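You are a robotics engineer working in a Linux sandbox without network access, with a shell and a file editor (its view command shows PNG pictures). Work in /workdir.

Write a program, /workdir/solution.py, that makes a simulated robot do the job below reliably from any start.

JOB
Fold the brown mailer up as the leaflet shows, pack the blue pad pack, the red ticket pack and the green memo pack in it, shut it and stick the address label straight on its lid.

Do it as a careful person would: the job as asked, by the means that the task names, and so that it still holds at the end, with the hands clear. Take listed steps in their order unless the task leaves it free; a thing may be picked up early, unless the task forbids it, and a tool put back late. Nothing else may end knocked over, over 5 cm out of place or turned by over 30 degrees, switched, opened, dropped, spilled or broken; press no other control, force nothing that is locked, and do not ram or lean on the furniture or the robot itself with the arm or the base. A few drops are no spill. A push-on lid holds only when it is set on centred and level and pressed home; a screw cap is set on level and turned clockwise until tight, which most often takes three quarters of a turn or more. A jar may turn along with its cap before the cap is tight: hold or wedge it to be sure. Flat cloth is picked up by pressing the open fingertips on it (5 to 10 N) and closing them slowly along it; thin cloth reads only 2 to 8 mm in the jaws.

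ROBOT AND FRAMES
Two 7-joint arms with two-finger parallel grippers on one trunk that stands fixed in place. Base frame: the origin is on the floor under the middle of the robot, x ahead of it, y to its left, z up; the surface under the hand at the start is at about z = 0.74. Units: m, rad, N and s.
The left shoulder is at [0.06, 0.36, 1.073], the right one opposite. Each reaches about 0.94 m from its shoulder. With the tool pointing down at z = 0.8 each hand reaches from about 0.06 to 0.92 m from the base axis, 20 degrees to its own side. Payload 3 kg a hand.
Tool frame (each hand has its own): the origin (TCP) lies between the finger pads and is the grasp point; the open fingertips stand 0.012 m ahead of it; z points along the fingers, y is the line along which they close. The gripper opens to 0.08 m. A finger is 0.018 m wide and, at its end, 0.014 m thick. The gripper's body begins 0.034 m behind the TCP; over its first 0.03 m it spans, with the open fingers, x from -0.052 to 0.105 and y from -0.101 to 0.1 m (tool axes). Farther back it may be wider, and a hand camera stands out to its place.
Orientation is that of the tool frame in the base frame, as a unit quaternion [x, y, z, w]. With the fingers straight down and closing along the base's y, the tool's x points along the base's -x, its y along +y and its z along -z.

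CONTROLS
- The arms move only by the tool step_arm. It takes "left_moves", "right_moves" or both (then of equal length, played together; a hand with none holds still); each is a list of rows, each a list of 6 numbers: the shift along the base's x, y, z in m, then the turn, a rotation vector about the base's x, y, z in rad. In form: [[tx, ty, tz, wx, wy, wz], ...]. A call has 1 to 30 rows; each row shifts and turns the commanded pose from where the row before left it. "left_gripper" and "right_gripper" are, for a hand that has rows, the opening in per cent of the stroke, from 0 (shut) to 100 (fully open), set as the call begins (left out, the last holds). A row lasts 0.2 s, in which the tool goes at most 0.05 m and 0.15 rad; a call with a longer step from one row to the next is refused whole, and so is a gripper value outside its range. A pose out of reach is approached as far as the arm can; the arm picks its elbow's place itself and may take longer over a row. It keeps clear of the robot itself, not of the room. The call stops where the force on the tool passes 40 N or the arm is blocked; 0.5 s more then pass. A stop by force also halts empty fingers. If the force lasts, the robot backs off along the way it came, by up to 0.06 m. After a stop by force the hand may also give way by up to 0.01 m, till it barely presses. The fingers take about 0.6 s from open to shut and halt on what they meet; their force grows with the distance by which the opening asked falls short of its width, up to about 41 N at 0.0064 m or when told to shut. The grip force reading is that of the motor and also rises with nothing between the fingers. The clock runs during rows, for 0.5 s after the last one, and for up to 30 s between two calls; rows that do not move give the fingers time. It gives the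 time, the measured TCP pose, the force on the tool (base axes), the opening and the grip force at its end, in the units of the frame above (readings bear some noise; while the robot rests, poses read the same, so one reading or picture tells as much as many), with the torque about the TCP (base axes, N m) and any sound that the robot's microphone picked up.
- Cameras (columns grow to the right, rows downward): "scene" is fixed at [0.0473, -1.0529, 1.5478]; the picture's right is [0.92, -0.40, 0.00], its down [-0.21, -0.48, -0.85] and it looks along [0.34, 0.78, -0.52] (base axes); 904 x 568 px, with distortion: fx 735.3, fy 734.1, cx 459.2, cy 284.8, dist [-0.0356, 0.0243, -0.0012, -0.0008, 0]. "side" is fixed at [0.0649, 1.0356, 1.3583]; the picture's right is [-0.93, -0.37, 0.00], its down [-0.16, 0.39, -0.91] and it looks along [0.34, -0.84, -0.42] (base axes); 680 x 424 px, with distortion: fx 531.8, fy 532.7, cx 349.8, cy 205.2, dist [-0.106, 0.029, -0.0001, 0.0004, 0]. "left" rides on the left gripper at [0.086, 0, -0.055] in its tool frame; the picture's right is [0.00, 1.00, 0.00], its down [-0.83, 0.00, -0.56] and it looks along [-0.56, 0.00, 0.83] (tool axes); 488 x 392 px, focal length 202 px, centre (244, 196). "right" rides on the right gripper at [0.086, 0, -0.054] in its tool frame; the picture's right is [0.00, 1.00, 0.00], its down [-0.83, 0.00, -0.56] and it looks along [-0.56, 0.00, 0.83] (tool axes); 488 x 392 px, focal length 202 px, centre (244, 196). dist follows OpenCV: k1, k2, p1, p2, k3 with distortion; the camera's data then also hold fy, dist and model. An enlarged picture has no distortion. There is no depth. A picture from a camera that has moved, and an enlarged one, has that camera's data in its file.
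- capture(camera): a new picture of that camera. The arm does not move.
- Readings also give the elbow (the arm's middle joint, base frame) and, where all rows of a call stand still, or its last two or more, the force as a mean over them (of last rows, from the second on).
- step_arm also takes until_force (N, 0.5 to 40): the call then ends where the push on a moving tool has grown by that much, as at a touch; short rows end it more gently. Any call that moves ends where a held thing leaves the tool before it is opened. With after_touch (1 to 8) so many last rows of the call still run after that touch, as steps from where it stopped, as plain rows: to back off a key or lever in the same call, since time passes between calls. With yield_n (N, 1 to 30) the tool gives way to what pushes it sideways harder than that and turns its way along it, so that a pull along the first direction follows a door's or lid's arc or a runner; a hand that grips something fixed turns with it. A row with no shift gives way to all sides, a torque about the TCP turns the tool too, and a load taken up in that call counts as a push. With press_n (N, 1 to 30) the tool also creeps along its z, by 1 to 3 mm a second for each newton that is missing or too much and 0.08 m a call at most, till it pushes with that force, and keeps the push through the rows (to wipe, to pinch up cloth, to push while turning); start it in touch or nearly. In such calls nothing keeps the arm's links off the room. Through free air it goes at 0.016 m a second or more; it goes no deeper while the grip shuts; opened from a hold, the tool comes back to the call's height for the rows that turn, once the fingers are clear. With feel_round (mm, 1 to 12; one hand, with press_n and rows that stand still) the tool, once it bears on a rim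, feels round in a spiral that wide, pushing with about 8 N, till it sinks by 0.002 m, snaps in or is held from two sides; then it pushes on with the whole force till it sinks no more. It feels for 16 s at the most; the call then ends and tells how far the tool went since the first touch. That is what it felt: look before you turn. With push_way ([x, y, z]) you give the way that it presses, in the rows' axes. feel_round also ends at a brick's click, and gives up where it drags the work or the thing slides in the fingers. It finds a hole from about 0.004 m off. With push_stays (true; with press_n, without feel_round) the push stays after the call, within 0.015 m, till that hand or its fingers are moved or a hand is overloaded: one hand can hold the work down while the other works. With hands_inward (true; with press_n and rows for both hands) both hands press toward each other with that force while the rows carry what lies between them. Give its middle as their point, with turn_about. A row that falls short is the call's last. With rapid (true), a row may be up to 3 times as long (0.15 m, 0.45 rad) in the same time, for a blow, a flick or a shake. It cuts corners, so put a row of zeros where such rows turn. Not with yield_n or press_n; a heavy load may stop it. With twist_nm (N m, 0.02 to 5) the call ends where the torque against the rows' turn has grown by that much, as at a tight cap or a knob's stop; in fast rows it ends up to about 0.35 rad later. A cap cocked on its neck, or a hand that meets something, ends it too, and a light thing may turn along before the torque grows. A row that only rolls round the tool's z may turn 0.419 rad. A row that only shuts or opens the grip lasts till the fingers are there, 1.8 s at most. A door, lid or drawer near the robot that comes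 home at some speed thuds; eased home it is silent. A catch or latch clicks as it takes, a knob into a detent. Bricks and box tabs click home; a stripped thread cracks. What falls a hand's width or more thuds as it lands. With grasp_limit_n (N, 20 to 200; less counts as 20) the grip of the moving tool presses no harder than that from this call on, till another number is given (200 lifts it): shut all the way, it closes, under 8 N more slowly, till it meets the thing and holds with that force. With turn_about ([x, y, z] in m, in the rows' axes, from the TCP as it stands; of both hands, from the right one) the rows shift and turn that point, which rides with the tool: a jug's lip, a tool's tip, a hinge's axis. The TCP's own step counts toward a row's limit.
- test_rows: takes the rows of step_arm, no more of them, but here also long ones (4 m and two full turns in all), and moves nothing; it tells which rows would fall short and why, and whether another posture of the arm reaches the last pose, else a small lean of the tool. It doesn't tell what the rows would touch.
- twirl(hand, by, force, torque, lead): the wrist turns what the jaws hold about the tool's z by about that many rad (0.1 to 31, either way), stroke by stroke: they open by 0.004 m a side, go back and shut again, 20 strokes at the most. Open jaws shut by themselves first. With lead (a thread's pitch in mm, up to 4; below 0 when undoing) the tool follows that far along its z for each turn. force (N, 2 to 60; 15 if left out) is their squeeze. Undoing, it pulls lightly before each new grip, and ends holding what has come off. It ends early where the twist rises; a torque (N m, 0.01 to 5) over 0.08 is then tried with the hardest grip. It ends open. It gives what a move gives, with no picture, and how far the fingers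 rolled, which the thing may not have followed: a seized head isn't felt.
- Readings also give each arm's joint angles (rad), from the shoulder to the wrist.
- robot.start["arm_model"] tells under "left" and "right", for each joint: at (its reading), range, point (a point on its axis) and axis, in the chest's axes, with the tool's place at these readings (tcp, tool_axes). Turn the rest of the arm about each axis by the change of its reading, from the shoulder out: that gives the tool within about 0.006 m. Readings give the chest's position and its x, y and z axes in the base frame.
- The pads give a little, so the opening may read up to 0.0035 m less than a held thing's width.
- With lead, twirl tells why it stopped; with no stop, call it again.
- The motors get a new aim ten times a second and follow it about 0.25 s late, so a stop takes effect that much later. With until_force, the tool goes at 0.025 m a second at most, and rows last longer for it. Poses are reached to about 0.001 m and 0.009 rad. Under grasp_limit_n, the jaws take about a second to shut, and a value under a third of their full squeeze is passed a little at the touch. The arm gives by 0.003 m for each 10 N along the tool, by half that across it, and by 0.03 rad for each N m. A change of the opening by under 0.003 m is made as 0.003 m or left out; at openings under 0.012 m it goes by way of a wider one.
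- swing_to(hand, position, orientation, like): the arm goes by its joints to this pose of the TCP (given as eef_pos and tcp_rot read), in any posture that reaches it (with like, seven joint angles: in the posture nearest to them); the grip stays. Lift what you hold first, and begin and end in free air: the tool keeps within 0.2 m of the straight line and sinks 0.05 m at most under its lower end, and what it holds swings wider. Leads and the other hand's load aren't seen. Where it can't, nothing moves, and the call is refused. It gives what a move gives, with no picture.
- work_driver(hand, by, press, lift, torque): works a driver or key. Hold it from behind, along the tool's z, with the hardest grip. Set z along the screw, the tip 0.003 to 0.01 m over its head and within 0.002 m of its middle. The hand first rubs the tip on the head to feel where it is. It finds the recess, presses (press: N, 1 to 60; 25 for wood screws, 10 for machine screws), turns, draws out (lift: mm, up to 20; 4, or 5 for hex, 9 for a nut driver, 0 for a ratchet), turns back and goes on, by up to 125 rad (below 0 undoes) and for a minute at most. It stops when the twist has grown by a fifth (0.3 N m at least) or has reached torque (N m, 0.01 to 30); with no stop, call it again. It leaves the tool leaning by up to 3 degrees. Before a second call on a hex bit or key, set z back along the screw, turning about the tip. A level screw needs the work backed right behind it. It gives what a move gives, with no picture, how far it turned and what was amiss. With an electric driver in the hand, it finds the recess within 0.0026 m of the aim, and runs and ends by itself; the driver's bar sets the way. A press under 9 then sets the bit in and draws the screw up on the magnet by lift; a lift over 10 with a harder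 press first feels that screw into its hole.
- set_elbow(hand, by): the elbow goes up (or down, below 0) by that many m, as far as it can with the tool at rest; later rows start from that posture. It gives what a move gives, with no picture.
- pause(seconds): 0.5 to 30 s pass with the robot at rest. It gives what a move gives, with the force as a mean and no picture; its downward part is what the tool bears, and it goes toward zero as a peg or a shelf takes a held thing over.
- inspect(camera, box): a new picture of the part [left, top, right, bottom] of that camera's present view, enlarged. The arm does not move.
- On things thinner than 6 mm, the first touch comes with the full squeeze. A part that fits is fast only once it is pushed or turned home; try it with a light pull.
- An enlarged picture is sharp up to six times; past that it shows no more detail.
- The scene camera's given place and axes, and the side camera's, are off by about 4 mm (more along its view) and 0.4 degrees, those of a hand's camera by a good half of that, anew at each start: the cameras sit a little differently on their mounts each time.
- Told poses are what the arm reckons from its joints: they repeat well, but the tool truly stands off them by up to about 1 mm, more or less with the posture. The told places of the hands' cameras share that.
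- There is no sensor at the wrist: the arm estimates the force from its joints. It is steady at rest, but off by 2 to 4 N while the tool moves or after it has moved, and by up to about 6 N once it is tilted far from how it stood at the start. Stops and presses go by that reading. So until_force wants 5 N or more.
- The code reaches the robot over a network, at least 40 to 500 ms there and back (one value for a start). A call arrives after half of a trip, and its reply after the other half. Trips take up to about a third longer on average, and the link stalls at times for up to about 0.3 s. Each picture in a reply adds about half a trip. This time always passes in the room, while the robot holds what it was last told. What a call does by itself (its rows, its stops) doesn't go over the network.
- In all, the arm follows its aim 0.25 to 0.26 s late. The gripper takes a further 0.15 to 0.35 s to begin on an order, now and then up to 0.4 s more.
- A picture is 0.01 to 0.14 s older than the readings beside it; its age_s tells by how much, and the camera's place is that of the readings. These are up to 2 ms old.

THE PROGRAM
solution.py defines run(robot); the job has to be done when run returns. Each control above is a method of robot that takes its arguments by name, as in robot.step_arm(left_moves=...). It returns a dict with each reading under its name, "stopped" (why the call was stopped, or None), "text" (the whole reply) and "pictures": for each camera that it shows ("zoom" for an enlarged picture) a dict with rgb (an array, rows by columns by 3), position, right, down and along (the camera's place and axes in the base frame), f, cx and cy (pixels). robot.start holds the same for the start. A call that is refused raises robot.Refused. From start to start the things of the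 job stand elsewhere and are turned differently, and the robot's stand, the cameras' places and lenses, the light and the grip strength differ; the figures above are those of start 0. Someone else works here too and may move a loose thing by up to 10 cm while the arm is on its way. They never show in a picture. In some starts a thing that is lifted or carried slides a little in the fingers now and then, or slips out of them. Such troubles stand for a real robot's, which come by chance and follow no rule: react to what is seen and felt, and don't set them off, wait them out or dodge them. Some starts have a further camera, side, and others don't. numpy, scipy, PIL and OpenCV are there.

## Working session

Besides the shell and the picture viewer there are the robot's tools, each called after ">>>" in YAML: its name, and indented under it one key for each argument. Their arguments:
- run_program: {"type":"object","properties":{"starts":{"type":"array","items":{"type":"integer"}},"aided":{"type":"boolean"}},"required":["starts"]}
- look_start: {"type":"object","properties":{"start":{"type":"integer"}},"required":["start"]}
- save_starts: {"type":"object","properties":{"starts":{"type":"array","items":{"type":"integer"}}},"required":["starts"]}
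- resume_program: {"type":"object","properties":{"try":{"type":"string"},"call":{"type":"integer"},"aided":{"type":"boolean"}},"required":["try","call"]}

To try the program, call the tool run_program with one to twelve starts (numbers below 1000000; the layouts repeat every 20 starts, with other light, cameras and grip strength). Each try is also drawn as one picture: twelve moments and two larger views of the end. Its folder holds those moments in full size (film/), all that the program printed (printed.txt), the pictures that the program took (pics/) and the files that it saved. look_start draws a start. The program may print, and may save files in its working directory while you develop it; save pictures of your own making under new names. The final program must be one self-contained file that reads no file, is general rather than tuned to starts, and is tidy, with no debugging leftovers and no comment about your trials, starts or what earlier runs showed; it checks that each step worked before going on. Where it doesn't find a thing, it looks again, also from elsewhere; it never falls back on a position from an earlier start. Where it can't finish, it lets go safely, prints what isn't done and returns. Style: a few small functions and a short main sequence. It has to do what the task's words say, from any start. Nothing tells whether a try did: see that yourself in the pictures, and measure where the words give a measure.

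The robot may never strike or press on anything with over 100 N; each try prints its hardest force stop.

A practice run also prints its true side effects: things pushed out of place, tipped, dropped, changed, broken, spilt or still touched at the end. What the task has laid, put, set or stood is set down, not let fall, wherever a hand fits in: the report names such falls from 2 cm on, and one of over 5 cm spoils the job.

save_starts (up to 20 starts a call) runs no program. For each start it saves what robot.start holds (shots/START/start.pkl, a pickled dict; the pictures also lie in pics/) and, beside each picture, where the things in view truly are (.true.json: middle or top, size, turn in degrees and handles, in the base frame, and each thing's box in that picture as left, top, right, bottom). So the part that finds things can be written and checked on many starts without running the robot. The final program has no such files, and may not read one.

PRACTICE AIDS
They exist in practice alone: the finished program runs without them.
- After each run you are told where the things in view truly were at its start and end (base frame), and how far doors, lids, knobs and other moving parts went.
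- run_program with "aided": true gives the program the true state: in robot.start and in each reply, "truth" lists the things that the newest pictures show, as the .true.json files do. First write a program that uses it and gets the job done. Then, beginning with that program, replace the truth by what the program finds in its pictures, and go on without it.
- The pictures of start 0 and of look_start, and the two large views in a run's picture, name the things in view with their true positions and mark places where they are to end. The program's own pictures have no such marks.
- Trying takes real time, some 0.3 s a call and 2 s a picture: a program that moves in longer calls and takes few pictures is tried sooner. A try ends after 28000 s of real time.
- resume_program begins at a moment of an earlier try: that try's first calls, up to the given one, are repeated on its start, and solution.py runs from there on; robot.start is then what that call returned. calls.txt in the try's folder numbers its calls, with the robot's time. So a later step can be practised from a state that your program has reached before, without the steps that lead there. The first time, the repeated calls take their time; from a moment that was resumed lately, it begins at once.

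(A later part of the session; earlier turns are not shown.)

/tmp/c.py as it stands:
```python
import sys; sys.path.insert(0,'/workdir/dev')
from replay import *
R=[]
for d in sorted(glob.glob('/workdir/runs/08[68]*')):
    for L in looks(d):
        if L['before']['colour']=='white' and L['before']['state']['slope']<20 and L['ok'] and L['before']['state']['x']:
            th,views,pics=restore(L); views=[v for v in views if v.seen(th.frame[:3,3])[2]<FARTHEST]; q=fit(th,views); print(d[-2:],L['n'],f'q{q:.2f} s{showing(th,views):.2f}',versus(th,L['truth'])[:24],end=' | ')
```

```bash
cd /workdir && cat src/c.py
```

```text
class Bench:
    """The robot, the table and what is known of the things on it."""

    def __init__(self, robot):
        self.robot, self.readings, self.clicks, self.script = robot, robot.start, 0, None
        self.hands = self.right, self.left = Hand(self, 'right', -1), Hand(self, 'left', 1)
        self.mailer = Thing('brown mailer', 'brown', mailer_panels())
        self.mailer.state['x'], self.mailer.slack['pitch'] = 450, 0.5
        self.packs = [Pack('blue pad pack', 'blue', 120, 52), Pack('red ticket pack', 'red', 100, 50),
                      Pack('green memo pack', 'green', 85, 55)]
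        self.label = Thing('address label', 'white', LABEL_PANELS)
        self.label.state['z'] = LABEL_HEIGHT
        self.views = self.table = self.clutter = self.claimed = None
        self.last_moved = self.right

    @property
    def rehearsing(self):
        return self.script is not None

    @property
    def loose_packs(self):
        return [pack for pack in self.packs if not pack.state['z']]

    def call(self, control, **arguments):
        try:
            self.readings = getattr(self.robot, control)(**arguments)
        except self.robot.Refused as refusal:
            raise Trouble(f'{control} refused: {refusal}')
        self.clicks += 'click' in self.readings['text']
        return self.readings

    def check(self, condition, complaint):
        if not (condition or self.rehearsing):
            raise Trouble(complaint)

    def rehearse(self, action):
        """The action's script: (hand, pose, whether the hand may take a new posture there), step by step."""
        actors = [*self.hands, self.mailer, self.label, *self.packs]
        saved = [{key: copy(value) if isinstance(value, dict) else value for key, value in vars(actor).items()}
                 for actor in actors]
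        outer, self.script = self.script, []
        action()
        script, self.script = self.script, outer
        for actor, attributes in zip(actors, saved):
            vars(actor).update(attributes)
        return script

    def recognise(self, thing, views):
        """Fit the thing where it is expected; if little of it shows there, see if it shows far better elsewhere."""
        expected, found, least = dict(thing.state), None, 0.22
        for anywhere in (False, True):
            if anywhere:
                search(thing, views, GRID[::2, ::2][self.table[::2, ::2]])
            near = [view for view in views if view.seen(thing.frame[:3, 3])[2] < FARTHEST]
            if near and fit(thing, near) > 0.55 and showing(thing, near) > least:
                found, least = dict(thing.state), showing(thing, near) + 0.3
            thing.state.update(expected)
            if least > 0.7:
                break
        if found:
            thing.state.update(found)
            thing.fresh = []
        return bool(found)

    def look(self, *things):
        """Look at the things from where the hands are; returns those that are not seen."""
        if self.rehearsing:
            return []
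        self.views = [hand.view() for hand in self.hands]
        return [thing for thing in things if not self.recognise(thing, self.views)]

    def locate(self, *things, others=()):
        """Find the things, from more places if need be; the others are only noted where they show."""
        missing = [thing for thing in self.look(*things, *others) if thing in things]
        for hand in self.hands[::-1]:
            for stand in (lambda: hand.look_at(missing[0]), hand.look_down):
                if missing and hand.parked:
                    stand()
                    self.views.append(hand.view())
                    hand.park()
                    missing = [thing for thing in missing if not self.recognise(thing, self.views)]
        if missing:
            raise Trouble(f'cannot find the {missing[0].name}')

    def locate_all(self):
        """Find the mailer and the loose packs; one that shows between its walls has got in already."""
        self.locate(self.mailer, others=self.loose_packs)
        for pack in self.loose_packs:
            if (np.abs(placed(np.linalg.inv(self.mailer.frame), pack.frame[:3, 3])[:2]) < (BASE_U, BASE_V)).all():
                pack.state['z'] = CARD

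    def survey(self):
        """Find the table and the things, and learn from the flat blank how the cameras sit."""
        views = []
        for hand in self.hands:
            hand.mount[:] = 0
            hand.look_down()
            views.append(hand.view())
        self.table = footprint([GRID[bare_table(views)]])
        search(self.mailer, views, GRID[::2, ::2][self.table[::2, ::2]])
        self.check(fit(self.mailer, views) > 0.3, f'cannot find the {self.mailer.name}')
        close_ups = []
        for hand in self.hands:
            hand.travel(self.mailer.tool(160 * hand.out + 50 * H, -H, hand.out), grip=80)
            close_ups.append(hand.view())
            hand.park()
            views.append(hand.view())
        agreement = fit(self.mailer, views + close_ups, [hand.mount for hand in self.hands])
        self.check(agreement > 0.7, f'cannot find the {self.mailer.name}')
        self.table, bare = footprint([GRID[bare_table(views)]]), bare_table(views, 'table')
        for thing in (*self.packs, self.label):
            if not self.recognise(thing, views):
                self.locate(thing)
        known = footprint([solid for thing in (self.mailer, *self.packs) for solid in thing.solids(thing.frame)])
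        known = grown(known, 7) | grown(footprint([placed(self.label.frame, FEEDER)]), 15)
        self.clutter = grown(shrunk(shrunk(self.table, 5) & ~bare & ~known, 5), 5)

    def under_packs(self, but=None):
        return footprint([pack.solids(pack.frame)[0] for pack in self.loose_packs if pack is not but])

    def best_place(self, action, liked, places, pack_room=0, keep_off=()):
        """The one of the places (x, y, yaw) for the mailer, near the liked one, with room for the action.

        In a rehearsal, packs can still be set aside; the room that is needed is then noted in `claimed`.
        """
        box, script = self.mailer, self.rehearse(action)
        own = filled(box.solids(np.eye(4)))
        cost, hands = (((places - liked) / (50, 70, 15)) ** 2).sum(1), []
        for hand in {hand for hand, _, _ in script}:
            poses = np.linalg.inv(box.frame) @ [pose for mover, pose, _ in script if mover is hand]
            hands += [np.c_[placed(pose, HAND_BALLS[:, :3]), HAND_BALLS[:, 3]] for pose in poses]
            cost += 0.02 * hand.arm.stretch(poses, places) ** 2
        hands = np.concatenate(hands)

        def crowding(mask, top):
            on_the_way = [lack(mask, own, top, box.place + share * (places - box.place), 0) for share in (0.3, 0.6)]
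            return (np.array([lack(mask, np.r_[own, hands], top, places, 15), *on_the_way]) ** 2).sum(0)

        cost += np.minimum(0.05 * crowding(self.under_packs(), PACK_HEIGHT + 5), 3 if self.rehearsing else np.inf)
        cost += 0.1 * crowding(footprint([placed(self.label.frame, FEEDER)]), LABEL_HEIGHT + 12)
        cost += 0.05 * crowding(self.clutter, TALL)
        cost += lack(self.table, hands, -3, places, 11) ** 2
        if box.state['front'] > 45:
            cost += lack(~self.table, own[np.abs(own[:, 1]) < 200], CARD, places, 12) ** 2
        if pack_room:
            cost += 0.02 * lack(self.under_packs(), own, np.inf, places, pack_room) ** 2
        if len(keep_off):
            cost += 0.05 * lack(footprint(keep_off), own, np.inf, places, 0) ** 2
        best = places[cost.argmin()]
        if self.rehearsing:
            way = box.place + np.linspace(0, 1, 8)[:, None] * (best - box.place)
            self.claimed |= covered(own, PACK_HEIGHT + 5, way) | covered(hands, PACK_HEIGHT + 5, best[None])
        return dict(zip(('x', 'y', 'yaw'), best))

    def is_crowded(self, pack):
        """Whether another pack lies under this one, or where the fingers would go."""
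        u, v = pack.length / 2, pack.width / 2 + 14
        return (footprint([placed(pack.frame, prism(oblong(-u, u, -v, v), 0, 0))]) & self.under_packs(but=pack)).any()

    def spare_place(self, pack, places):
        """The one of the places for the pack, outside the claimed room, where it is easy to pick up again."""
        own = filled(pack.solids(np.eye(4)))
        cost = (((places - pack.place) / (120, 120, 120)) ** 2).sum(1)
        cost += 0.01 * self.left.arm.stretch(tool(60 * H, -H, U)[None], places, least=320) ** 2
        others, mailer = self.under_packs(but=pack), footprint(self.mailer.solids(self.mailer.frame))
        for mask, wanted, weight in ((self.claimed, 28, 0.05), (self.clutter, 90, 0.05), (others, 35, 0.05),
                                     (others, 24, 5), (mailer, 12, 5), (~self.table, 15, 0.05), (~self.table, 5, 50)):
            cost += weight * lack(mask, own, np.inf, places, wanted) ** 2
        return dict(zip(('x', 'y', 'yaw'), places[cost.argmin()]))

    def let_go(self):
        """Open the hands and take them clear, the working one first; one that is hemmed in tries again.

        A hand that carries the label keeps it, since it can't be put down anywhere else.
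        """
        for attempt, hand in enumerate(2 * [self.last_moved, self.last_moved.other]):
            try:
                if not (hand.parked or hand.has_label):
                    if attempt > 1:
                        self.call('set_elbow', hand=hand.name, by=0.1)
                    hand.aim = hand.measured()
                    hand.grip(max(40, 1000 * hand.reading('gripper_width')))
                    hand.rise(60)
                    hand.park()
            except Trouble as trouble:
                print(trouble)
        self.mailer.state['pitch'] = 0.0


def perform(hand, *ways):
    """Act in the easiest of the ways, after the parked hand has taken the best posture for it."""
    if hand.bench.rehearsing:
        hand.bench.script.append((hand, hand.aim, True))
        ways[0]()
    else:
        ways[hand.take_posture([hand.bench.rehearse(way) for way in ways])]()


def approach(hand, thing, pose, grip, height=200, play=4):
    """Go to `pose()` beside a loose thing, and follow it if it has moved by more than `play` meanwhile."""
    for _ in range(4):
        before = thing.place
        hand.travel(pose(), grip, height)
        if hand.bench.look(thing):
            hand.park()
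            hand.bench.locate(thing)
        elif np.abs(thing.place - before).max() < play:
            return
    raise Trouble(f'the {thing.name} does not stay in place')


# ------------------------------------------------ holding and moving the mailer

def pin(hand, box, point, toward, tilt, x, force=28, grip=72):
    """Press the fingertips on a flat panel, with the hand leaning out of the way."""
    def pose():
        return box.tool(point + CARD * H, lean(toward, tilt), x, (9 * np.sign(toward @ x), 0, 12))

    approach(hand, box, lambda: rigid(30 * H) @ pose(), grip, play=14)
    hand.touch(pose())
    hand.press(force)


def unpin(hand):
    hand.rise(40)
    hand.park()


def slide(hand, thing, place):
    """Shift the thing under the fingertips that touch it; it lags behind them by about a fifth."""
    shift = np.array([place['x'] - thing.state['x'], place['y'] - thing.state['y'], 0])
    hand.go(wait=4, press_n=12, push_way=[0, 0, -1])
    hand.go(rigid(1.2 * shift) @ hand.aim, step=4, press_n=12, push_way=[0, 0, -1])
    thing.state.update(place)
    unpin(hand)
    hand.bench.locate(thing)


def drag(hand, box, place, top):
    approach(hand, box, lambda: box.tool((10, 0, top + 25), -H, -U), 72)
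    hand.touch(box.tool((10, 0, top), -H, -U))
    slide(hand, box, place)


def front_grip(hand, box, fold, back=0):
    grip = tool(FRONT_CREASE + 58 * hand.out + (52 + back) * H, lean(hand.out, 20), hand.out)
    return box.frame @ about(FRONT_CREASE, (fold - 90) * V) @ grip


def hold_front(hand, box):
    """Pinch the front wall and stand it upright."""
    approach(hand, box, lambda: front_grip(hand, box, box.state['front'], 50), 44)
    hand.go(front_grip(hand, box, box.state['front']), step=15)
    hand.grip(0)
    hand.bench.check(hand.holds(0.5, 6), 'missed the front wall')
    hand.go(*[front_grip(hand, box, fold) for fold in np.linspace(box.state['front'], 90, 4)], step=8)
    box.state['front'] = 90


def release_front(hand, box):
    hand.grip(50)
    hand.go(front_grip(hand, box, 85, 60), step=20)


def side_grip(hand, box, back=0):
    fingers = lean(-U, 25)
    return box.tool(-29.5 * U + 80 * hand.out + 62 * H - back * fingers, fingers, -U)


def hold_side(hand, box):
    approach(hand, box, lambda: side_grip(hand, box, 60), 40, height=270)
    hand.go(side_grip(hand, box), step=15)
    hand.grip(0)
    hand.bench.check(hand.holds(4, 14), 'missed the side wall')


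def release_side(hand, box):
    hand.grip(40)
    hand.go(side_grip(hand, box, 70), step=20)


def pin_rim(hand, box):
    """Press on the outer edge of a side wall, which leaves the inside and the lid's way free."""
    def pose():
        return box.tool(-8 * U + 80 * hand.out + 77.7 * H, lean(hand.out, 38), hand.out, (-9, 0, 12))

    approach(hand, box, lambda: moved(pose(), box.frame[:3, :3] @ (30 * hand.out + 12 * H)), 0)
    hand.touch(pose())
    hand.press(22)


def carry(hand, box, step=12, **goal):
    """Bring the held mailer to a new place, pitch or fold of its front wall."""
    def front_wall():
        return box.frame @ about(FRONT_CREASE, box.state['front'] * V)

    grip, start, poses = np.linalg.inv(front_wall()) @ hand.aim, dict(box.state), []
    for share in np.linspace(0, 1, 9)[1:]:
        box.state.update({key: start[key] + share * (end - start[key]) for key, end in goal.items()})
        poses.append(front_wall() @ grip)
    hand.go(*poses, step=step)
    hand.bench.check(hand.holds(0.5, 14), f'the {box.name} slipped out of the fingers')


# -------------------------------------------------------------------- folding

def on_panel(crease, flat, fold, reach, off=MID):
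    """A point `reach` along a panel that is folded up from `flat`, and `off` behind its middle."""
    return crease + reach * arc(flat, H, fold) + off * arc(flat, H, fold - 90)


def resting(point, normal, z, x, y=0, half=13.5):
    """The tool pose whose fingertip, centred on the tool's `y`, rests on a plane through the point."""
    axes = tool(point, z, x)[:3, :3]
    return tool(point + normal * (np.abs(normal @ axes) @ (9, half, 0)), z, x, (0, y, 12))


def under_front(hand, box, fold, reach, tilt, depth=2):
    point = on_panel(FRONT_CREASE + 35 * hand.out, -U, fold, reach)
    return box.tool(point, lean(-U, tilt), -U, (-9, 0, depth))


def lift_front_wall(hand, box):
    """Feel for the edge of the overhanging wall and lift it far enough to break its crease."""
    def at(fold, reach):
        return under_front(hand, box, fold, reach, min(14 + fold / 4, 24))

    hand.travel(at(20, 90), 0)
    hand.go(at(0, 84), at(0, 76), step=10)
< truncated lines 332-422 >
...   point = (BASE_U + du) * U + (EAR_V + dv) * hand.out + height * H + 38 * arc(hand.out, -U, fold)
        point += behind * (MID + np.abs(behind) @ (thick, 6.75, 0))
        x = arc(-U, -H, tilt)
        fingers = turned(lean(-U, tilt), x * hand.sign * 18 * np.clip(1.5 - fold / 60, 0.3, 1))
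        return box.tool(point, fingers, x, (0, -42.75 * hand.sign, 12))

    hand.travel(at(0, 40, 70, -25, 20), 72)
    hand.go(at(0, 40, 49, -10, 20), at(0, 40, 49, 20, 20), at(0, 40, 49, 20), step=10)
    hand.go(at(0, 40, 48), at(15, 40, 47), at(30, 38, 45), at(45, 36, 44), at(60, 33), at(75, 28),
            at(90, 25, 40, 2), at(105, 25, 38, 4), at(120, 25, 38, 7), at(135, 28, 38, 10),
            at(145, 30, 38, 13), at(153, 30, 38, 16), step=8, wait=25)
    hand.go(*[at(fold, 25, 40, 5) for fold in (130, 110, 90, 75)], at(75, 20, 100, -20), step=20)


def on_side(hand, outer, top, inner, reach):
    """A point on the outside of the inner wall, for these three folds of the side."""
    crease = (BASE_V * hand.out + MID * H + WALL * arc(hand.out, H, outer)
              + WALL_TOP * arc(hand.out, H, outer + top))
    return on_panel(crease, hand.out, outer + top + inner, reach)


def raise_side(hand, box):
    """The holder tips the mailer to let a finger under the side, which then stands it up and bends it in."""
    holder, out = hand.other, hand.out

    def under(point, tilt, depth):
        return box.tool(point + 25 * U, lean(out, tilt), out, (-9, 0, depth))

    def against(folds, reach, tilt, yaw=90, u=0, opened=False):
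        fingers = lean(out, tilt)
        x = turned(arc(out, -H, tilt), -hand.sign * yaw * fingers)
        finger = (-38.75 * hand.sign, 6.75) if opened else ()
        return box.frame @ resting(on_side(hand, *folds, reach) + u * U, arc(out, H, sum(folds) - 90),
                                   fingers, x, *finger)

    level, far = holder.aim, BASE_V if box.state[f'{holder.name} top'] > 45 else 230
    tip = about(-far * out, hand.sign * np.degrees(28 / (230 + far)) * U)
    hand.travel(under(on_side(hand, 0, 0, 0, 90) + 28 * H, 20, -6), 0)
    holder.go(box.frame @ tip @ np.linalg.inv(box.frame) @ level, step=6, wait=2)
    hand.go(under(on_side(hand, 0, 0, 0, 68) + 28 * H, 20, -6), under(on_side(hand, 7, 7, 6, 67), 24, -6), step=6)
    holder.go(level, step=4)
    hand.go(*[under(on_side(hand, outer, 7, 6, 67), 30, -6) for outer in range(12, 37, 6)],
            *[under(on_side(hand, outer, 7, 6, 67), 19 + 0.3 * outer, 0) for outer in range(42, 61, 6)], step=10)
    hand.go(against((70, 7, 6), 54, 28, 0, 20),
            *[against((76, 7, 6), 52, 25, yaw) for yaw in (20, 40, 60, 75, 90)], step=10)
    hand.go(against((76, 7, 6), 52, 25, opened=True), wait=0)
    hand.grip(64)
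    hand.go(*[against((outer, top, 9), 50, 25, opened=True)
              for outer, top in ((84, 8), (90, 12), (90, 30), (90, 45), (90, 58))],
            *[against((90, top, 10), 46, 20, u=7, opened=True) for top in (70, 82, 92)], step=8)


def astride(hand, box, tilt, opening, height, depth=12, off=0):
    """One finger on each side of the side wall, the outer one `off` from it."""
    point = 7 * U + (85 + off) * hand.out + height * H
    return box.tool(point, lean(hand.out, tilt), -U, (0, hand.sign * opening / 2, depth))


def catch_side(hand, box):
    """Push a side wall that has sprung back upright again."""
    hand.travel(astride(hand, box, 35, 64, 70, off=58), 64)
    hand.go(astride(hand, box, 35, 64, 46, off=48), astride(hand, box, 35, 64, 52), step=6)


def squeeze_side(hand, box):
    """Bend the inner wall down between the closing fingers."""
    for top, inner, tilt in ((105, 12, 12), (108, 25, 5), (108, 38, -3)):
        point = on_side(hand, 90, top, inner, 40)
        opening = (85 - point @ hand.out) / np.cos(np.radians(tilt))
        hand.go(box.tool(point + 7 * U, lean(hand.out, tilt), -U, (0, -hand.sign * opening / 2, 12)), step=6)
        hand.grip(opening)
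    hand.go(astride(hand, box, -13, 34, 50, -6), step=6)
    for opening, grip in ((28, 28), (22, 22), (19, 0)):
        hand.go(astride(hand, box, -13, opening, 50, -6), grip=grip, step=2, wait=3)


def lock_side(hand, box, has_clicked):
    """Press the inner wall's tab home with the palm, until it has clicked.

    Shut fingers steer the tab over the slot while the palm is off, but only loose ones let it sink in.
    They must not let go of a wall that is home while they push, or the palm would drop on it.
    """
    for force in (22, 26, 28, 30, 30):
        if has_clicked():
            break
        hand.go(astride(hand, box, 0, 10, 30.5), step=6, wait=2)
        hand.grip(0, grasp_limit_n=20)
        hand.go(wait=8, press_n=force)
        jolted = not has_clicked() and hand.go(grip=13, wait=12, press_n=force)
        hand.reckon()
        hand.rise(12, step=4)
        if jolted:
            break
    hand.go(astride(hand, box, 0, 10, 32), grip=13, step=6, wait=4)
    hand.go(astride(hand, box, 0, 10, 17), step=1.5, wait=0, until_force=18)
    hand.go(astride(hand, box, 0, 10, 42), grip=40, step=6, wait=3)
    hand.go(box.tool(80 * hand.out + 130 * H, -H, -U))


def on_lid(back, reach, off=0):
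    """A point `reach` up the lid, which leans back by `back`, and `off` its middle toward the inside."""
    return 52.6 * U + 72.4 * H + reach * arc(H, U, back) + off * arc(-U, H, back)


def on_tuck(back, tuck_back, reach, off=0):
    return on_lid(back, LID) + reach * arc(H, U, tuck_back) + off * arc(-U, H, tuck_back)


def fold_wing(hand, box):
    """Sweep the wing in with one finger; the lid gives way backward as it goes."""
    def at(fold, back, side_tilt=0, tilt=-10, height=52, reach=48):
        behind = arc(U, hand.out, fold)
        point = on_lid(back, height) + WING_V * hand.out
        across = reach * arc(hand.out, -U, fold) + behind * (MID + np.abs(behind) @ (9, 6.75, 0))
        x = arc(-U, H, tilt)
        fingers = turned(lean(U, tilt), x * hand.sign * side_tilt)
        return box.tool(point + turned(across, back * V), fingers, x, (0, -42.75 * hand.sign, 12))

    hand.travel(at(-12, 12, 25, 18, 45, 100), 72, height=270)
    hand.go(at(-20, 15, 25, 18, 40, 52), step=15)
    hand.go(at(0, 0, 25, 16, 40), at(10, -5, 25, 14, 40), at(22, -5, 25, 12, 40), at(35, -3, 25, 8, 40),
            at(50, 0, 25, 0, 42), at(65, 3, 25, -6, 44), at(80, 6, 25, -10, 46), at(95, 9, 22, -10, 48),
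            at(110, 12, 12, -10, 50), at(125, 16, 4), at(137, 20), at(145.5, 24), step=8, wait=8)
    hand.go(at(135, 16), at(120, 10, 6, -8), at(100, 8, 15, -5), at(75, 8, 25, 0), at(70, 8, 25, 0, 52, 100), step=20)


def open_lid(hand, box):
    """Take the tuck and lay the lid back, clear of the packs' way; the upright tuck is folded by that."""
    def at(back, tuck_back, reach=46):
        return box.tool(on_tuck(back, tuck_back, reach) + 25 * hand.out, lean(U, tuck_back), hand.out)

    start = 90 - box.state['back'] - box.state['lid']
    hand.travel(at(start, start - box.state['tuck'], 80), 60, height=270)
    hand.go(at(start, start - box.state['tuck']), step=15)
    hand.grip(0)
    hand.bench.check(hand.holds(0.5, 6), 'missed the tuck')
    hand.go(*[at(back, -back / 10) for back in (*range(10, 91, 10), 97, 104)], step=12, wait=4)
    hand.go(*[at(back, 2 - back / 10) for back in (95, 85, 75, 65)], step=15)
    hand.grip(60)
    hand.go(at(65, -4, 110), step=20)


def nudge_wing(hand, box):
    """Tip the wing of the open lid inward, in case it has been brushed outward, where it would catch on the rim."""
    def at(v):
        return box.tool(on_lid(90 - box.state['back'] - box.state['lid'], 45, 45) + v * hand.out, -H, -U)

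    hand.travel(at(112), 0, height=230)
    hand.go(at(62), at(85), step=6)
    hand.go(at(112))


def lower_lid(hand, box):
    """Push the lid forward from behind, so that the wings go in."""
    def at(back, reach=84):
        point = on_lid(back, reach, -MID) + 35 * hand.out
        return box.tool(point, lean(U, np.clip(back / 3, 0, 16)), -U, (9, 0, 12))

    hand.travel(box.tool(182 * U + 35 * hand.out + 100 * H, -H, -U), 0, height=230)
    hand.go(*map(at, range(80, -77, -12)), step=15, wait=3)
    hand.go(*map(at, (-60, -45, -30, -15)), at(-10, 125), step=15)


def tuck_in(hand, box):
    """With one finger on the lid and one on the tuck, steer the tuck behind the front wall and shut the lid."""
    def at(point, tilt, y=-29):
        return box.tool(point + 15 * hand.out, lean(-U, tilt), hand.out, (0, hand.sign * y, 12))

    def bent(lid, tuck, tilt):
        return at(on_tuck(-lid, -lid - tuck, 43, -MID), tilt)

    hand.travel(bent(10, 50, 0), 58, height=240)
    hand.go(bent(24, 58, 0), bent(34, 62, 4), bent(40, 68, 8), bent(43, 80, 14), bent(45, 92, 18),
            bent(47, 104, 18), bent(50, 115, 18), bent(55, 116, 18), bent(60, 115, 18), step=8)
    hand.go(at(-42 * U + 80 * H, 12), at(-47 * U + 80 * H, 6), at(-54 * U + 79 * H, 0), step=4, turn=3)
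    hand.go(at(4 * U + 79 * H, 0, 40), grip=80, step=6, wait=3)
    hand.go(at(4 * U + 72 * H, 0, 40), step=2, wait=4)
    hand.rise(40)


# ------------------------------------------------------------- packs and label

def pack_grip(frame, pack, up, along, tilt):
    """Fingers across the pack toward its end `along`, with the hand leaning that way by `tilt`."""
    return frame @ tool(pack.off_middle * along + (PACK_GRIP + up) * H, lean(along, tilt), along)


def is_held(hand, pack):
    return hand.holds(pack.width - 6, pack.width + 3)


def check_held(hand, pack):
    hand.bench.check(is_held(hand, pack), f'the {pack.name} is not in the fingers')


def drag_pack(hand, pack, place, across):
    """Feel for the pack, which may lean on another, and slide it to the place."""
    hand.travel(pack.tool(55 * H, -H, across), 30, height=230)
    hand.touch(pack.tool(PACK_HEIGHT * H, -H, across), above=35)
    slide(hand, pack, place)


def fetch(hand, pack, along, tilt):
    def at(up):
        return pack_grip(pack.frame, pack, up, along, tilt)

    approach(hand, pack, lambda: at(37), pack.width + 14, height=230)
    hand.go(at(0), step=8)
    hand.go(grip=0, wait=7, grasp_limit_n=20)
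    hand.go(at(30), step=10)
    check_held(hand, pack)


def set_down(hand, pack, along, tilt, place):
    pack.state.update(place)
    hand.travel(pack_grip(pack.frame, pack, 30, along, tilt), height=0)
    check_held(hand, pack)
    hand.go(pack_grip(pack.frame, pack, 1, along, tilt), step=5, until_force=12)
    hand.grip(pack.width + 14)
    hand.rise(50)


def stow(hand, box, pack, floor, tilt):
    """Lower the held pack to `floor`; where the fingers don't fit so far down, slant it to let its far end rest."""
    rise = (LOWEST_TIP - PACK_GRIP - floor) / (pack.length / 2 + pack.off_middle)
    slant = about(-pack.length / 2 * hand.out, np.clip(np.degrees(np.arcsin(rise)), 0, tilt + 16) * hand.sign * U)

    def at(height, aside=3.5):
        return pack_grip(box.frame @ rigid(aside * hand.out + height * H) @ slant, pack, 0, hand.out, tilt)

    hand.travel(at(30, 215), height=0)
    hand.go(at(90 + floor / 1.5, 175), at(90 + floor / 1.5), step=20)
    check_held(hand, pack)
    hand.go(at(floor + 1), step=5, until_force=18)
    hand.bench.check(hand.aim[2, 3] < at(floor + 25)[2, 3], f'the {pack.name} does not go in')
    pack.put(box.frame @ rigid(floor * H, 90 * H))
    hand.grip(pack.width + 8)
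    hand.go(at(110), step=12)


def corner_grip(frame, shift, pitch=28, roll=0):
    """The label's front right corner between the fingers, which come from the right."""
    fingers = turned(lean(-V, 90 - pitch), roll * V)
    return frame @ tool(LABEL_CORNER + shift - 9 * fingers, fingers, turned(-U, roll * V))


def peel(hand, label):
    """Peel the label from a corner; pulled by its middle it would lift the feeder."""
    approach(hand, label, lambda: corner_grip(label.frame, (-12, -32, 12)), 26, height=170)
    hand.go(corner_grip(label.frame, (0, -26, 0)), corner_grip(label.frame, (0, 0, -6)), step=6, wait=2)
    hand.go(grip=0, wait=7, grasp_limit_n=200)
    way = (((0, 0, -1), 8), ((0, 1, 4), 16), ((1, 3, 10), 22), ((3, 6, 18), 25), ((5, 11, 30), 25),
           ((8, 17, 45), 25), ((10, 22, 85), 25))
    hand.go(*[corner_grip(label.frame, shift, roll=roll) for shift, roll in way], step=3, turn=4.5)
    hand.go(corner_grip(label.frame, (0, 22, 110)), step=15)
    hand.reckon()


def label_spot(box):
    return box.frame @ rigid(RIM * H - 20 * V)


def hanging_label(viewer, label, expected):
    """The frame of the label in the other hand, judged by its free half."""
    hanging = Thing(label.name, label.colour, label.panels)
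    hanging.put(expected)
    hanging.state['slope'] = LABEL_SAG
    hanging.slack.update(z=1, slope=2)
    held_half = placed(expected @ about(LABEL_CORNER, -LABEL_SAG * U), prism(oblong(-70, 70, -110, -8), 0, 1))
    for _ in range(3):
        if viewer.bench.recognise(hanging, [viewer.view([held_half])]):
            return rigid((*hanging.place[:2], expected[2, 3]), hanging.state['yaw'] * H)
        viewer.rise(20)
    raise Trouble('the label is not in the fingers')


def straighten_label(hand, label, box):
    """See how the label hangs over the lid and turn it straight; returns the frame for the grip.

    This has to come before the label touches the lid, where it begins to stick.
    """
    frame = label_spot(box)
    wanted = frame @ rigid(HOVER, -LAYING_TURN * H)
    hand.other.travel(frame @ tool(85 * V + 115 * H, -H, V), 80)
    for _ in range(0 if hand.bench.rehearsing else 4):
        found = hanging_label(hand.other, label, wanted)
        shift, turn = twist(found, wanted)
        if np.linalg.norm(shift) < 3 and abs(turn[2]) < 0.8:
            break
        frame = wanted @ np.linalg.inv(found) @ frame
        hand.go(corner_grip(frame, HOVER), step=5)
    return frame


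def lay_label(hand, frame):
    """Lower the held label until its free end lies on the lid."""
    hand.go(corner_grip(frame, (0, 6.7, 34)), corner_grip(frame, (0, 6.7, 26)), corner_grip(frame, (0, 2, 10)),
            corner_grip(frame, (0, 0.5, 4), 45), step=2, turn=4.5, wait=2)


def tack_label(hand, spot):
    """Dab the label's free part down and keep a finger on it."""
    def at(u, v, up=0):
        return spot @ tool((u, v, up), lean(hand.out, 30), hand.out, (9, 0, 12))

    hand.travel(at(16, 50, 36), 0, height=170)
    for u, v in ((16, 34), (-16, 34)):
        hand.touch(at(u, v), force=7)
        hand.rise(10)
    hand.touch(at(0, 26), force=7)
    hand.press(10)


def leave_label(hand, frame):
    hand.grip(8)
    hand.go(*[corner_grip(frame, (0, v, up), 45) for v, up in ((-5, 10), (-14, 19), (-35, 42))], step=3)
    hand.go(corner_grip(frame, (0, -120, 130), 45))


def smooth_label(hand, spot):
    hand.travel(spot @ tool(45 * H, -H, -U))
    for opening in (50, 19, 0):
        hand.grip(opening)
        for u in (20, 0, -20):
            hand.touch(spot @ tool(u * U, -H, -U), above=10, force=7)
            hand.rise(14)
```

```bash
cd /workdir && cat src/d.py
```

```text
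# --------------------------------------------------------------------- stages

PLACES = np.mgrid[330:620:12, -200:201:12, -30:31:7.5].reshape(3, -1).T
PACK_PLACES = np.mgrid[280:740:10, 100:520:10, -90:90:22.5].reshape(3, -1).T
PACK_SHIFTS = np.mgrid[-80:81:10, -80:81:10, :1].reshape(3, -1).T


def shifts(box):
    """The places that the mailer can be dragged to."""
    return box.place + np.mgrid[-150:151:4, -150:151:10, :1].reshape(3, -1).T


def crease(hand, stroke, fold, least, most):
    """Make a fold with the stroke, unless it is there already, and see that it stays within these angles."""
    bench, box = hand.bench, hand.bench.mailer
    if least <= box.state[fold] <= most and not bench.rehearsing:
        return
    try:
        perform(hand, lambda: (stroke(hand, box), hand.park()))
    finally:
        box.expect(fold, (least + most) / 2)
    bench.locate(box)
    bench.check(least <= box.state[fold] <= most, f'the fold "{fold}" stands at {box.state[fold]:.0f} degrees')


def while_held(holder, hold, work, liked, **needs):
    """Take hold of the mailer, slide it to where there is room for the work, and do that."""
    bench, box = holder.bench, holder.bench.mailer
    bench.locate_all()
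    place = bench.best_place(lambda: (hold(holder, box), work()), liked, PLACES, **needs)

    def action():
        hold(holder, box)
        carry(holder, box, **place)
        holder.other.park()
        bench.locate(box)
        work()

    perform(holder, action)


def drag_to(hand, top, work, liked, **needs):
    """Drag the mailer, by its face at the height `top`, to where there is room for the work."""
    bench, box = hand.bench, hand.bench.mailer
    bench.locate_all()
    for _ in range(5):
        place = bench.best_place(work, (*liked, box.state['yaw']), shifts(box), **needs)
        if abs(place['x'] - box.state['x']) < 6 and abs(place['y'] - box.state['y']) < 25:
            return
        perform(hand, lambda: drag(hand, box, place, top))


def move_pack(hand, pack, put):
    """Pick the pack up, with whichever grip is easiest, and `put(along, tilt)` it somewhere, or else back."""
    def move(along, tilt):
        fetch(hand, pack, along, tilt)
        origin = dict(pack.state)
        try:
            put(along, tilt)
        except Trouble:
            if is_held(hand, pack):
                hand.rise(110)
                set_down(hand, pack, along, tilt, origin)
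            raise
        hand.park()

    bench = hand.bench
    for _ in range(3):
        if bench.is_crowded(pack):
            place = bench.spare_place(pack, pack.place + PACK_SHIFTS)
            perform(hand, *[partial(drag_pack, hand, pack, place, across) for across in (V, -V)])
            bench.look(*bench.loose_packs)
    perform(hand, *[partial(move, along, tilt) for tilt in (15, 0, -15) for along in (U, -U)])


def make_room(bench):
    """Set aside the packs that lie where the mailer is going to be while it is still wide."""
    hand = bench.left
    bench.locate(*bench.packs)
    bench.claimed = footprint([])
    bench.rehearse(lambda: (raise_front_wall(bench), raise_back_wall(bench), close_side(bench, hand)))
    for pack in bench.packs:
        if (grown(bench.claimed, 5) & footprint(pack.solids(pack.frame))).any():
            place = bench.spare_place(pack, PACK_PLACES)
            move_pack(hand, pack, lambda along, tilt: set_down(hand, pack, along, tilt, place))
            bench.locate(pack)
    bench.claimed = footprint([])


def raise_front_wall(bench):
    box, hand, holder = bench.mailer, bench.right, bench.left

    def pinned(u, force, stroke, least, most):
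        pin(holder, box, u * U + 15 * holder.out, U, 42, -U, force)
        crease(hand, stroke, 'front', least, most)
        holder.rise(40)

    def work():
        hand.park()
        if box.state['front'] < 14:
            pinned(0, 12, lift_front_wall, 14, 48)
        pinned(33, 16, fold_front_wall, 68, 98)
        holder.park()

    drag_to(holder, CARD, lambda: (work(), hold_front(hand, box)), (460, 30))
    perform(holder, work)


def find_lie(bench):
    """With its back wall part way up, the mailer may rest on its base or have tipped over onto its lid."""
    box, views = bench.mailer, [hand.view() for hand in bench.hands]

    def agreement(lie):
        trial = copy(box)
        trial.state = {**box.state, **lie}
        return fit(trial, views)

    box.fresh = []
    lies = [dict(back=fold, pitch=fold * (fold < 35)) for fold in (0, 8, 16, 24, 32, 42, 55, 68, 80)]
    box.state.update(max(lies, key=agreement))


def raise_back_wall(bench):
    box, hand, holder = bench.mailer, bench.left, bench.right

    def pin_side():
        release_front(holder, box)
        pin(holder, box, 180 * holder.out, holder.out, 24, holder.out, grip=50)

    def start():
        if box.state['back'] < 20:
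            box.slack['back'] = 3
            break_back_crease(holder, box)
        reach_under_tuck(hand, box)
        box.expect('back', 38)
        pin_side()
        box.expect('back', 79)
        sweep_back_wall(hand, box)
        hand.park()

    def work():
        if box.state['back'] < 60:
            perform(hand, start)
            bench.locate(box)
            bench.check(box.state['back'] > 60, 'the back wall did not come up')
        else:
            pin_side()
        box.state['back'] = min(box.state['back'], 78)
        crease(hand, crease_back_wall, 'back', 79, 93)
        unpin(holder)

    if 'back' in box.slack:
        find_lie(bench)
    if box.state['pitch'] > 4:
        perform(holder, lambda: (hold_front(holder, box), carry(holder, box, pitch=0), work()))
    else:
        while_held(holder, hold_front, work, (470, 20, 13))


def close_side(bench, hand):
    """Turn both ears in and roll the side wall over them."""
    box, holder, outer = bench.mailer, hand.other, f'{hand.name} outer'
    first = box.state[f'{holder.name} top'] < 45

    def back_ear(hand, box):
        carry(holder, box, pitch=20)
        fold_back_ear(hand, box)
        hand.park()
        carry(holder, box, pitch=0)
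        box.expect('back', box.state['back'])

    def leave():
        release_front(holder, box)
        holder.park()

    def roll():
        def has_clicked():
            return bench.rehearsing or bench.clicks > clicks

        clicks = bench.clicks
        try:
            (raise_side if box.state[outer] < 25 else catch_side)(hand, box)
            squeeze_side(hand, box)
            if not first:
                leave()
            lock_side(hand, box, has_clicked)
        finally:
            for fold in SIDE_FOLDS:
                if has_clicked():
                    box.fix(f'{hand.name} {fold}', 90)
                else:
                    box.expect(f'{hand.name} {fold}', 55)
        hand.park()
        bench.check(box.state[outer] == 90, f'the {hand.name} side wall did not lock')

    def work():
        crease(hand, back_ear, f'{hand.name} back ear', 60, 120)
        crease(hand, fold_front_ear, f'{hand.name} front ear', 60, 120)
        if first and box.state[outer] < 25:
            perform(hand, lambda: (nudge_back_wall(hand, box), hand.park()))
        perform(hand, roll)
        if first:
            leave()

    if box.state[outer] != 90:
        while_held(holder, hold_front, work, (525, 20 - 40 * hand.sign, -3 + 4 * hand.sign))
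    for ear in ('front ear', 'back ear'):
        box.fix(f'{hand.name} {ear}', 90)
    box.state.update(front=89, back=89)
    box.slack.update(lid=3, tuck=4)


def fold_lid_flaps(bench, hand):
    """Fold the hand's wing in; after the second wing, lay the lid back."""
    box, holder = bench.mailer, hand.other

    def lay_back(hand, box):
        open_lid(hand, box)
        box.expect('tuck', 60)

    def work():
        crease(hand, fold_wing, f'{hand.name} wing', 60, 124)
        box.fix(f'{hand.name} wing', 92)
        if box.state[f'{holder.name} wing'] > 45:
            crease(hand, lay_back, 'lid', -75, -39)
        release_side(holder, box)
        holder.park()

    while_held(holder, hold_side, work, (510, 40 * hand.sign, -7 * hand.sign))


def put_in(hand, pack, floor):
    bench, box = hand.bench, hand.bench.mailer

    def put(_, tilt):
        stow(hand, box, pack, floor, tilt)
        bench.check(hand.sees(pack), f'the {pack.name} is not in the mailer')

    bench.locate(box, others=[pack])
    move_pack(hand, pack, put)


def pack_up(bench):
    box, hand, holder = bench.mailer, bench.left, bench.right

    def leave():
        release_front(hand, box)
        hand.park()
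        if bench.rehearsing:
            pin_rim(holder, box)
            lower_lid(hand, box)

    def work():
        pin_rim(holder, box)
        for count, pack in enumerate(bench.packs):
            if not pack.state['z']:
                put_in(hand, pack, CARD + count * PACK_HEIGHT)
        unpin(holder)

    while_held(hand, hold_front, leave, (500, -30, 0), pack_room=85)
    perform(holder, work)


def shut_lid(bench):
    box, hand, holder = bench.mailer, bench.left, bench.right

    def shut(hand, box):
        tuck_in(hand, box)
        box.fix('tuck', 90)

    def work():
        pin_rim(holder, box)
        bench.locate(box)
        if box.state['lid'] < -39:
            perform(hand, lambda: (nudge_wing(hand, box), hand.park()))
        if box.state['lid'] < 60:
            crease(hand, lower_lid, 'lid', 16, 50)
        crease(hand, shut, 'lid', 86, 96)
        unpin(holder)

    bench.locate(box)
    perform(holder, work)


def bring_label(bench):
    """Peel the label off, lay it straight on the lid and tack it there."""
    box, label, hand, helper = bench.mailer, bench.label, bench.right, bench.left

    def carry_over():
        hand.go(corner_grip(label_spot(box), HOVER + 60 * H), step=20)
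        bench.locate(box)
        hand.go(corner_grip(label_spot(box), HOVER), step=12, wait=2)

    def lay():
        frame = straighten_label(hand, label, box)
        lay_label(hand, frame)
        label.put(label_spot(box))
        hand.has_label = False
        tack_label(helper, label.frame)
        leave_label(hand, frame)
        hand.park()
        unpin(helper)

    def stick():
        carry_over()
        perform(helper, lay)

    def bring():
        peel(hand, label)
        bench.check(not helper.sees(label), 'the label stays on its feeder')
        hand.has_label = True
        stick()

    if hand.has_label:
        stick()
    elif label.state['z'] == LABEL_HEIGHT:
        bench.locate(box, label)
        apron = placed(label.frame, prism(oblong(-140, 0, -200, 60), 0, 0))
        drag_to(helper, RIM, lambda: (carry_over(), lay_label(hand, label_spot(box))), (500, 0), keep_off=[apron])
        perform(hand, bring)


def press_label(bench):
    box, label, hand = bench.mailer, bench.label, bench.left
    bench.locate(box, label)
    perform(hand, lambda: (smooth_label(hand, label.frame), hand.park()))
    bench.locate(box, label)
    shift, turn = twist(label.frame, label_spot(box))
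    bench.check(np.abs(shift).max() < 15 and abs(turn[2]) < 5, 'the label is not straight on the lid')
    bench.check(box.state['lid'] > 86, 'the lid has come open')


STAGES = [
    ('find the things', Bench.survey),
    ('make room', make_room),
    ('raise the front wall', raise_front_wall),
    ('raise the back wall', raise_back_wall),
    ('close the left side', lambda bench: close_side(bench, bench.left)),
    ('close the right side', lambda bench: close_side(bench, bench.right)),
    ('fold the right wing', lambda bench: fold_lid_flaps(bench, bench.right)),
    ('fold the left wing and the tuck', lambda bench: fold_lid_flaps(bench, bench.left)),
    ('put the packs in', pack_up),
    ('shut the lid', shut_lid),
    ('lay the label on the lid', bring_label),
    ('press the label down', press_label),
]


def succeeds(bench, name, stage):
    """Try a stage up to eight times; each try takes up what is left of it."""
    for _ in range(8):
        try:
            stage(bench)
            return True
        except Trouble as trouble:
            print(f'{name}: {trouble}')
            bench.let_go()
    return False


def run(robot):
    bench = Bench(robot)
    for index, (name, stage) in enumerate(STAGES):
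        if not succeeds(bench, name, stage):
            bench.right.has_label = False
            bench.let_go()
            print('not done:', '; '.join(name for name, _ in STAGES[index:]))
            return
    print('done')
```

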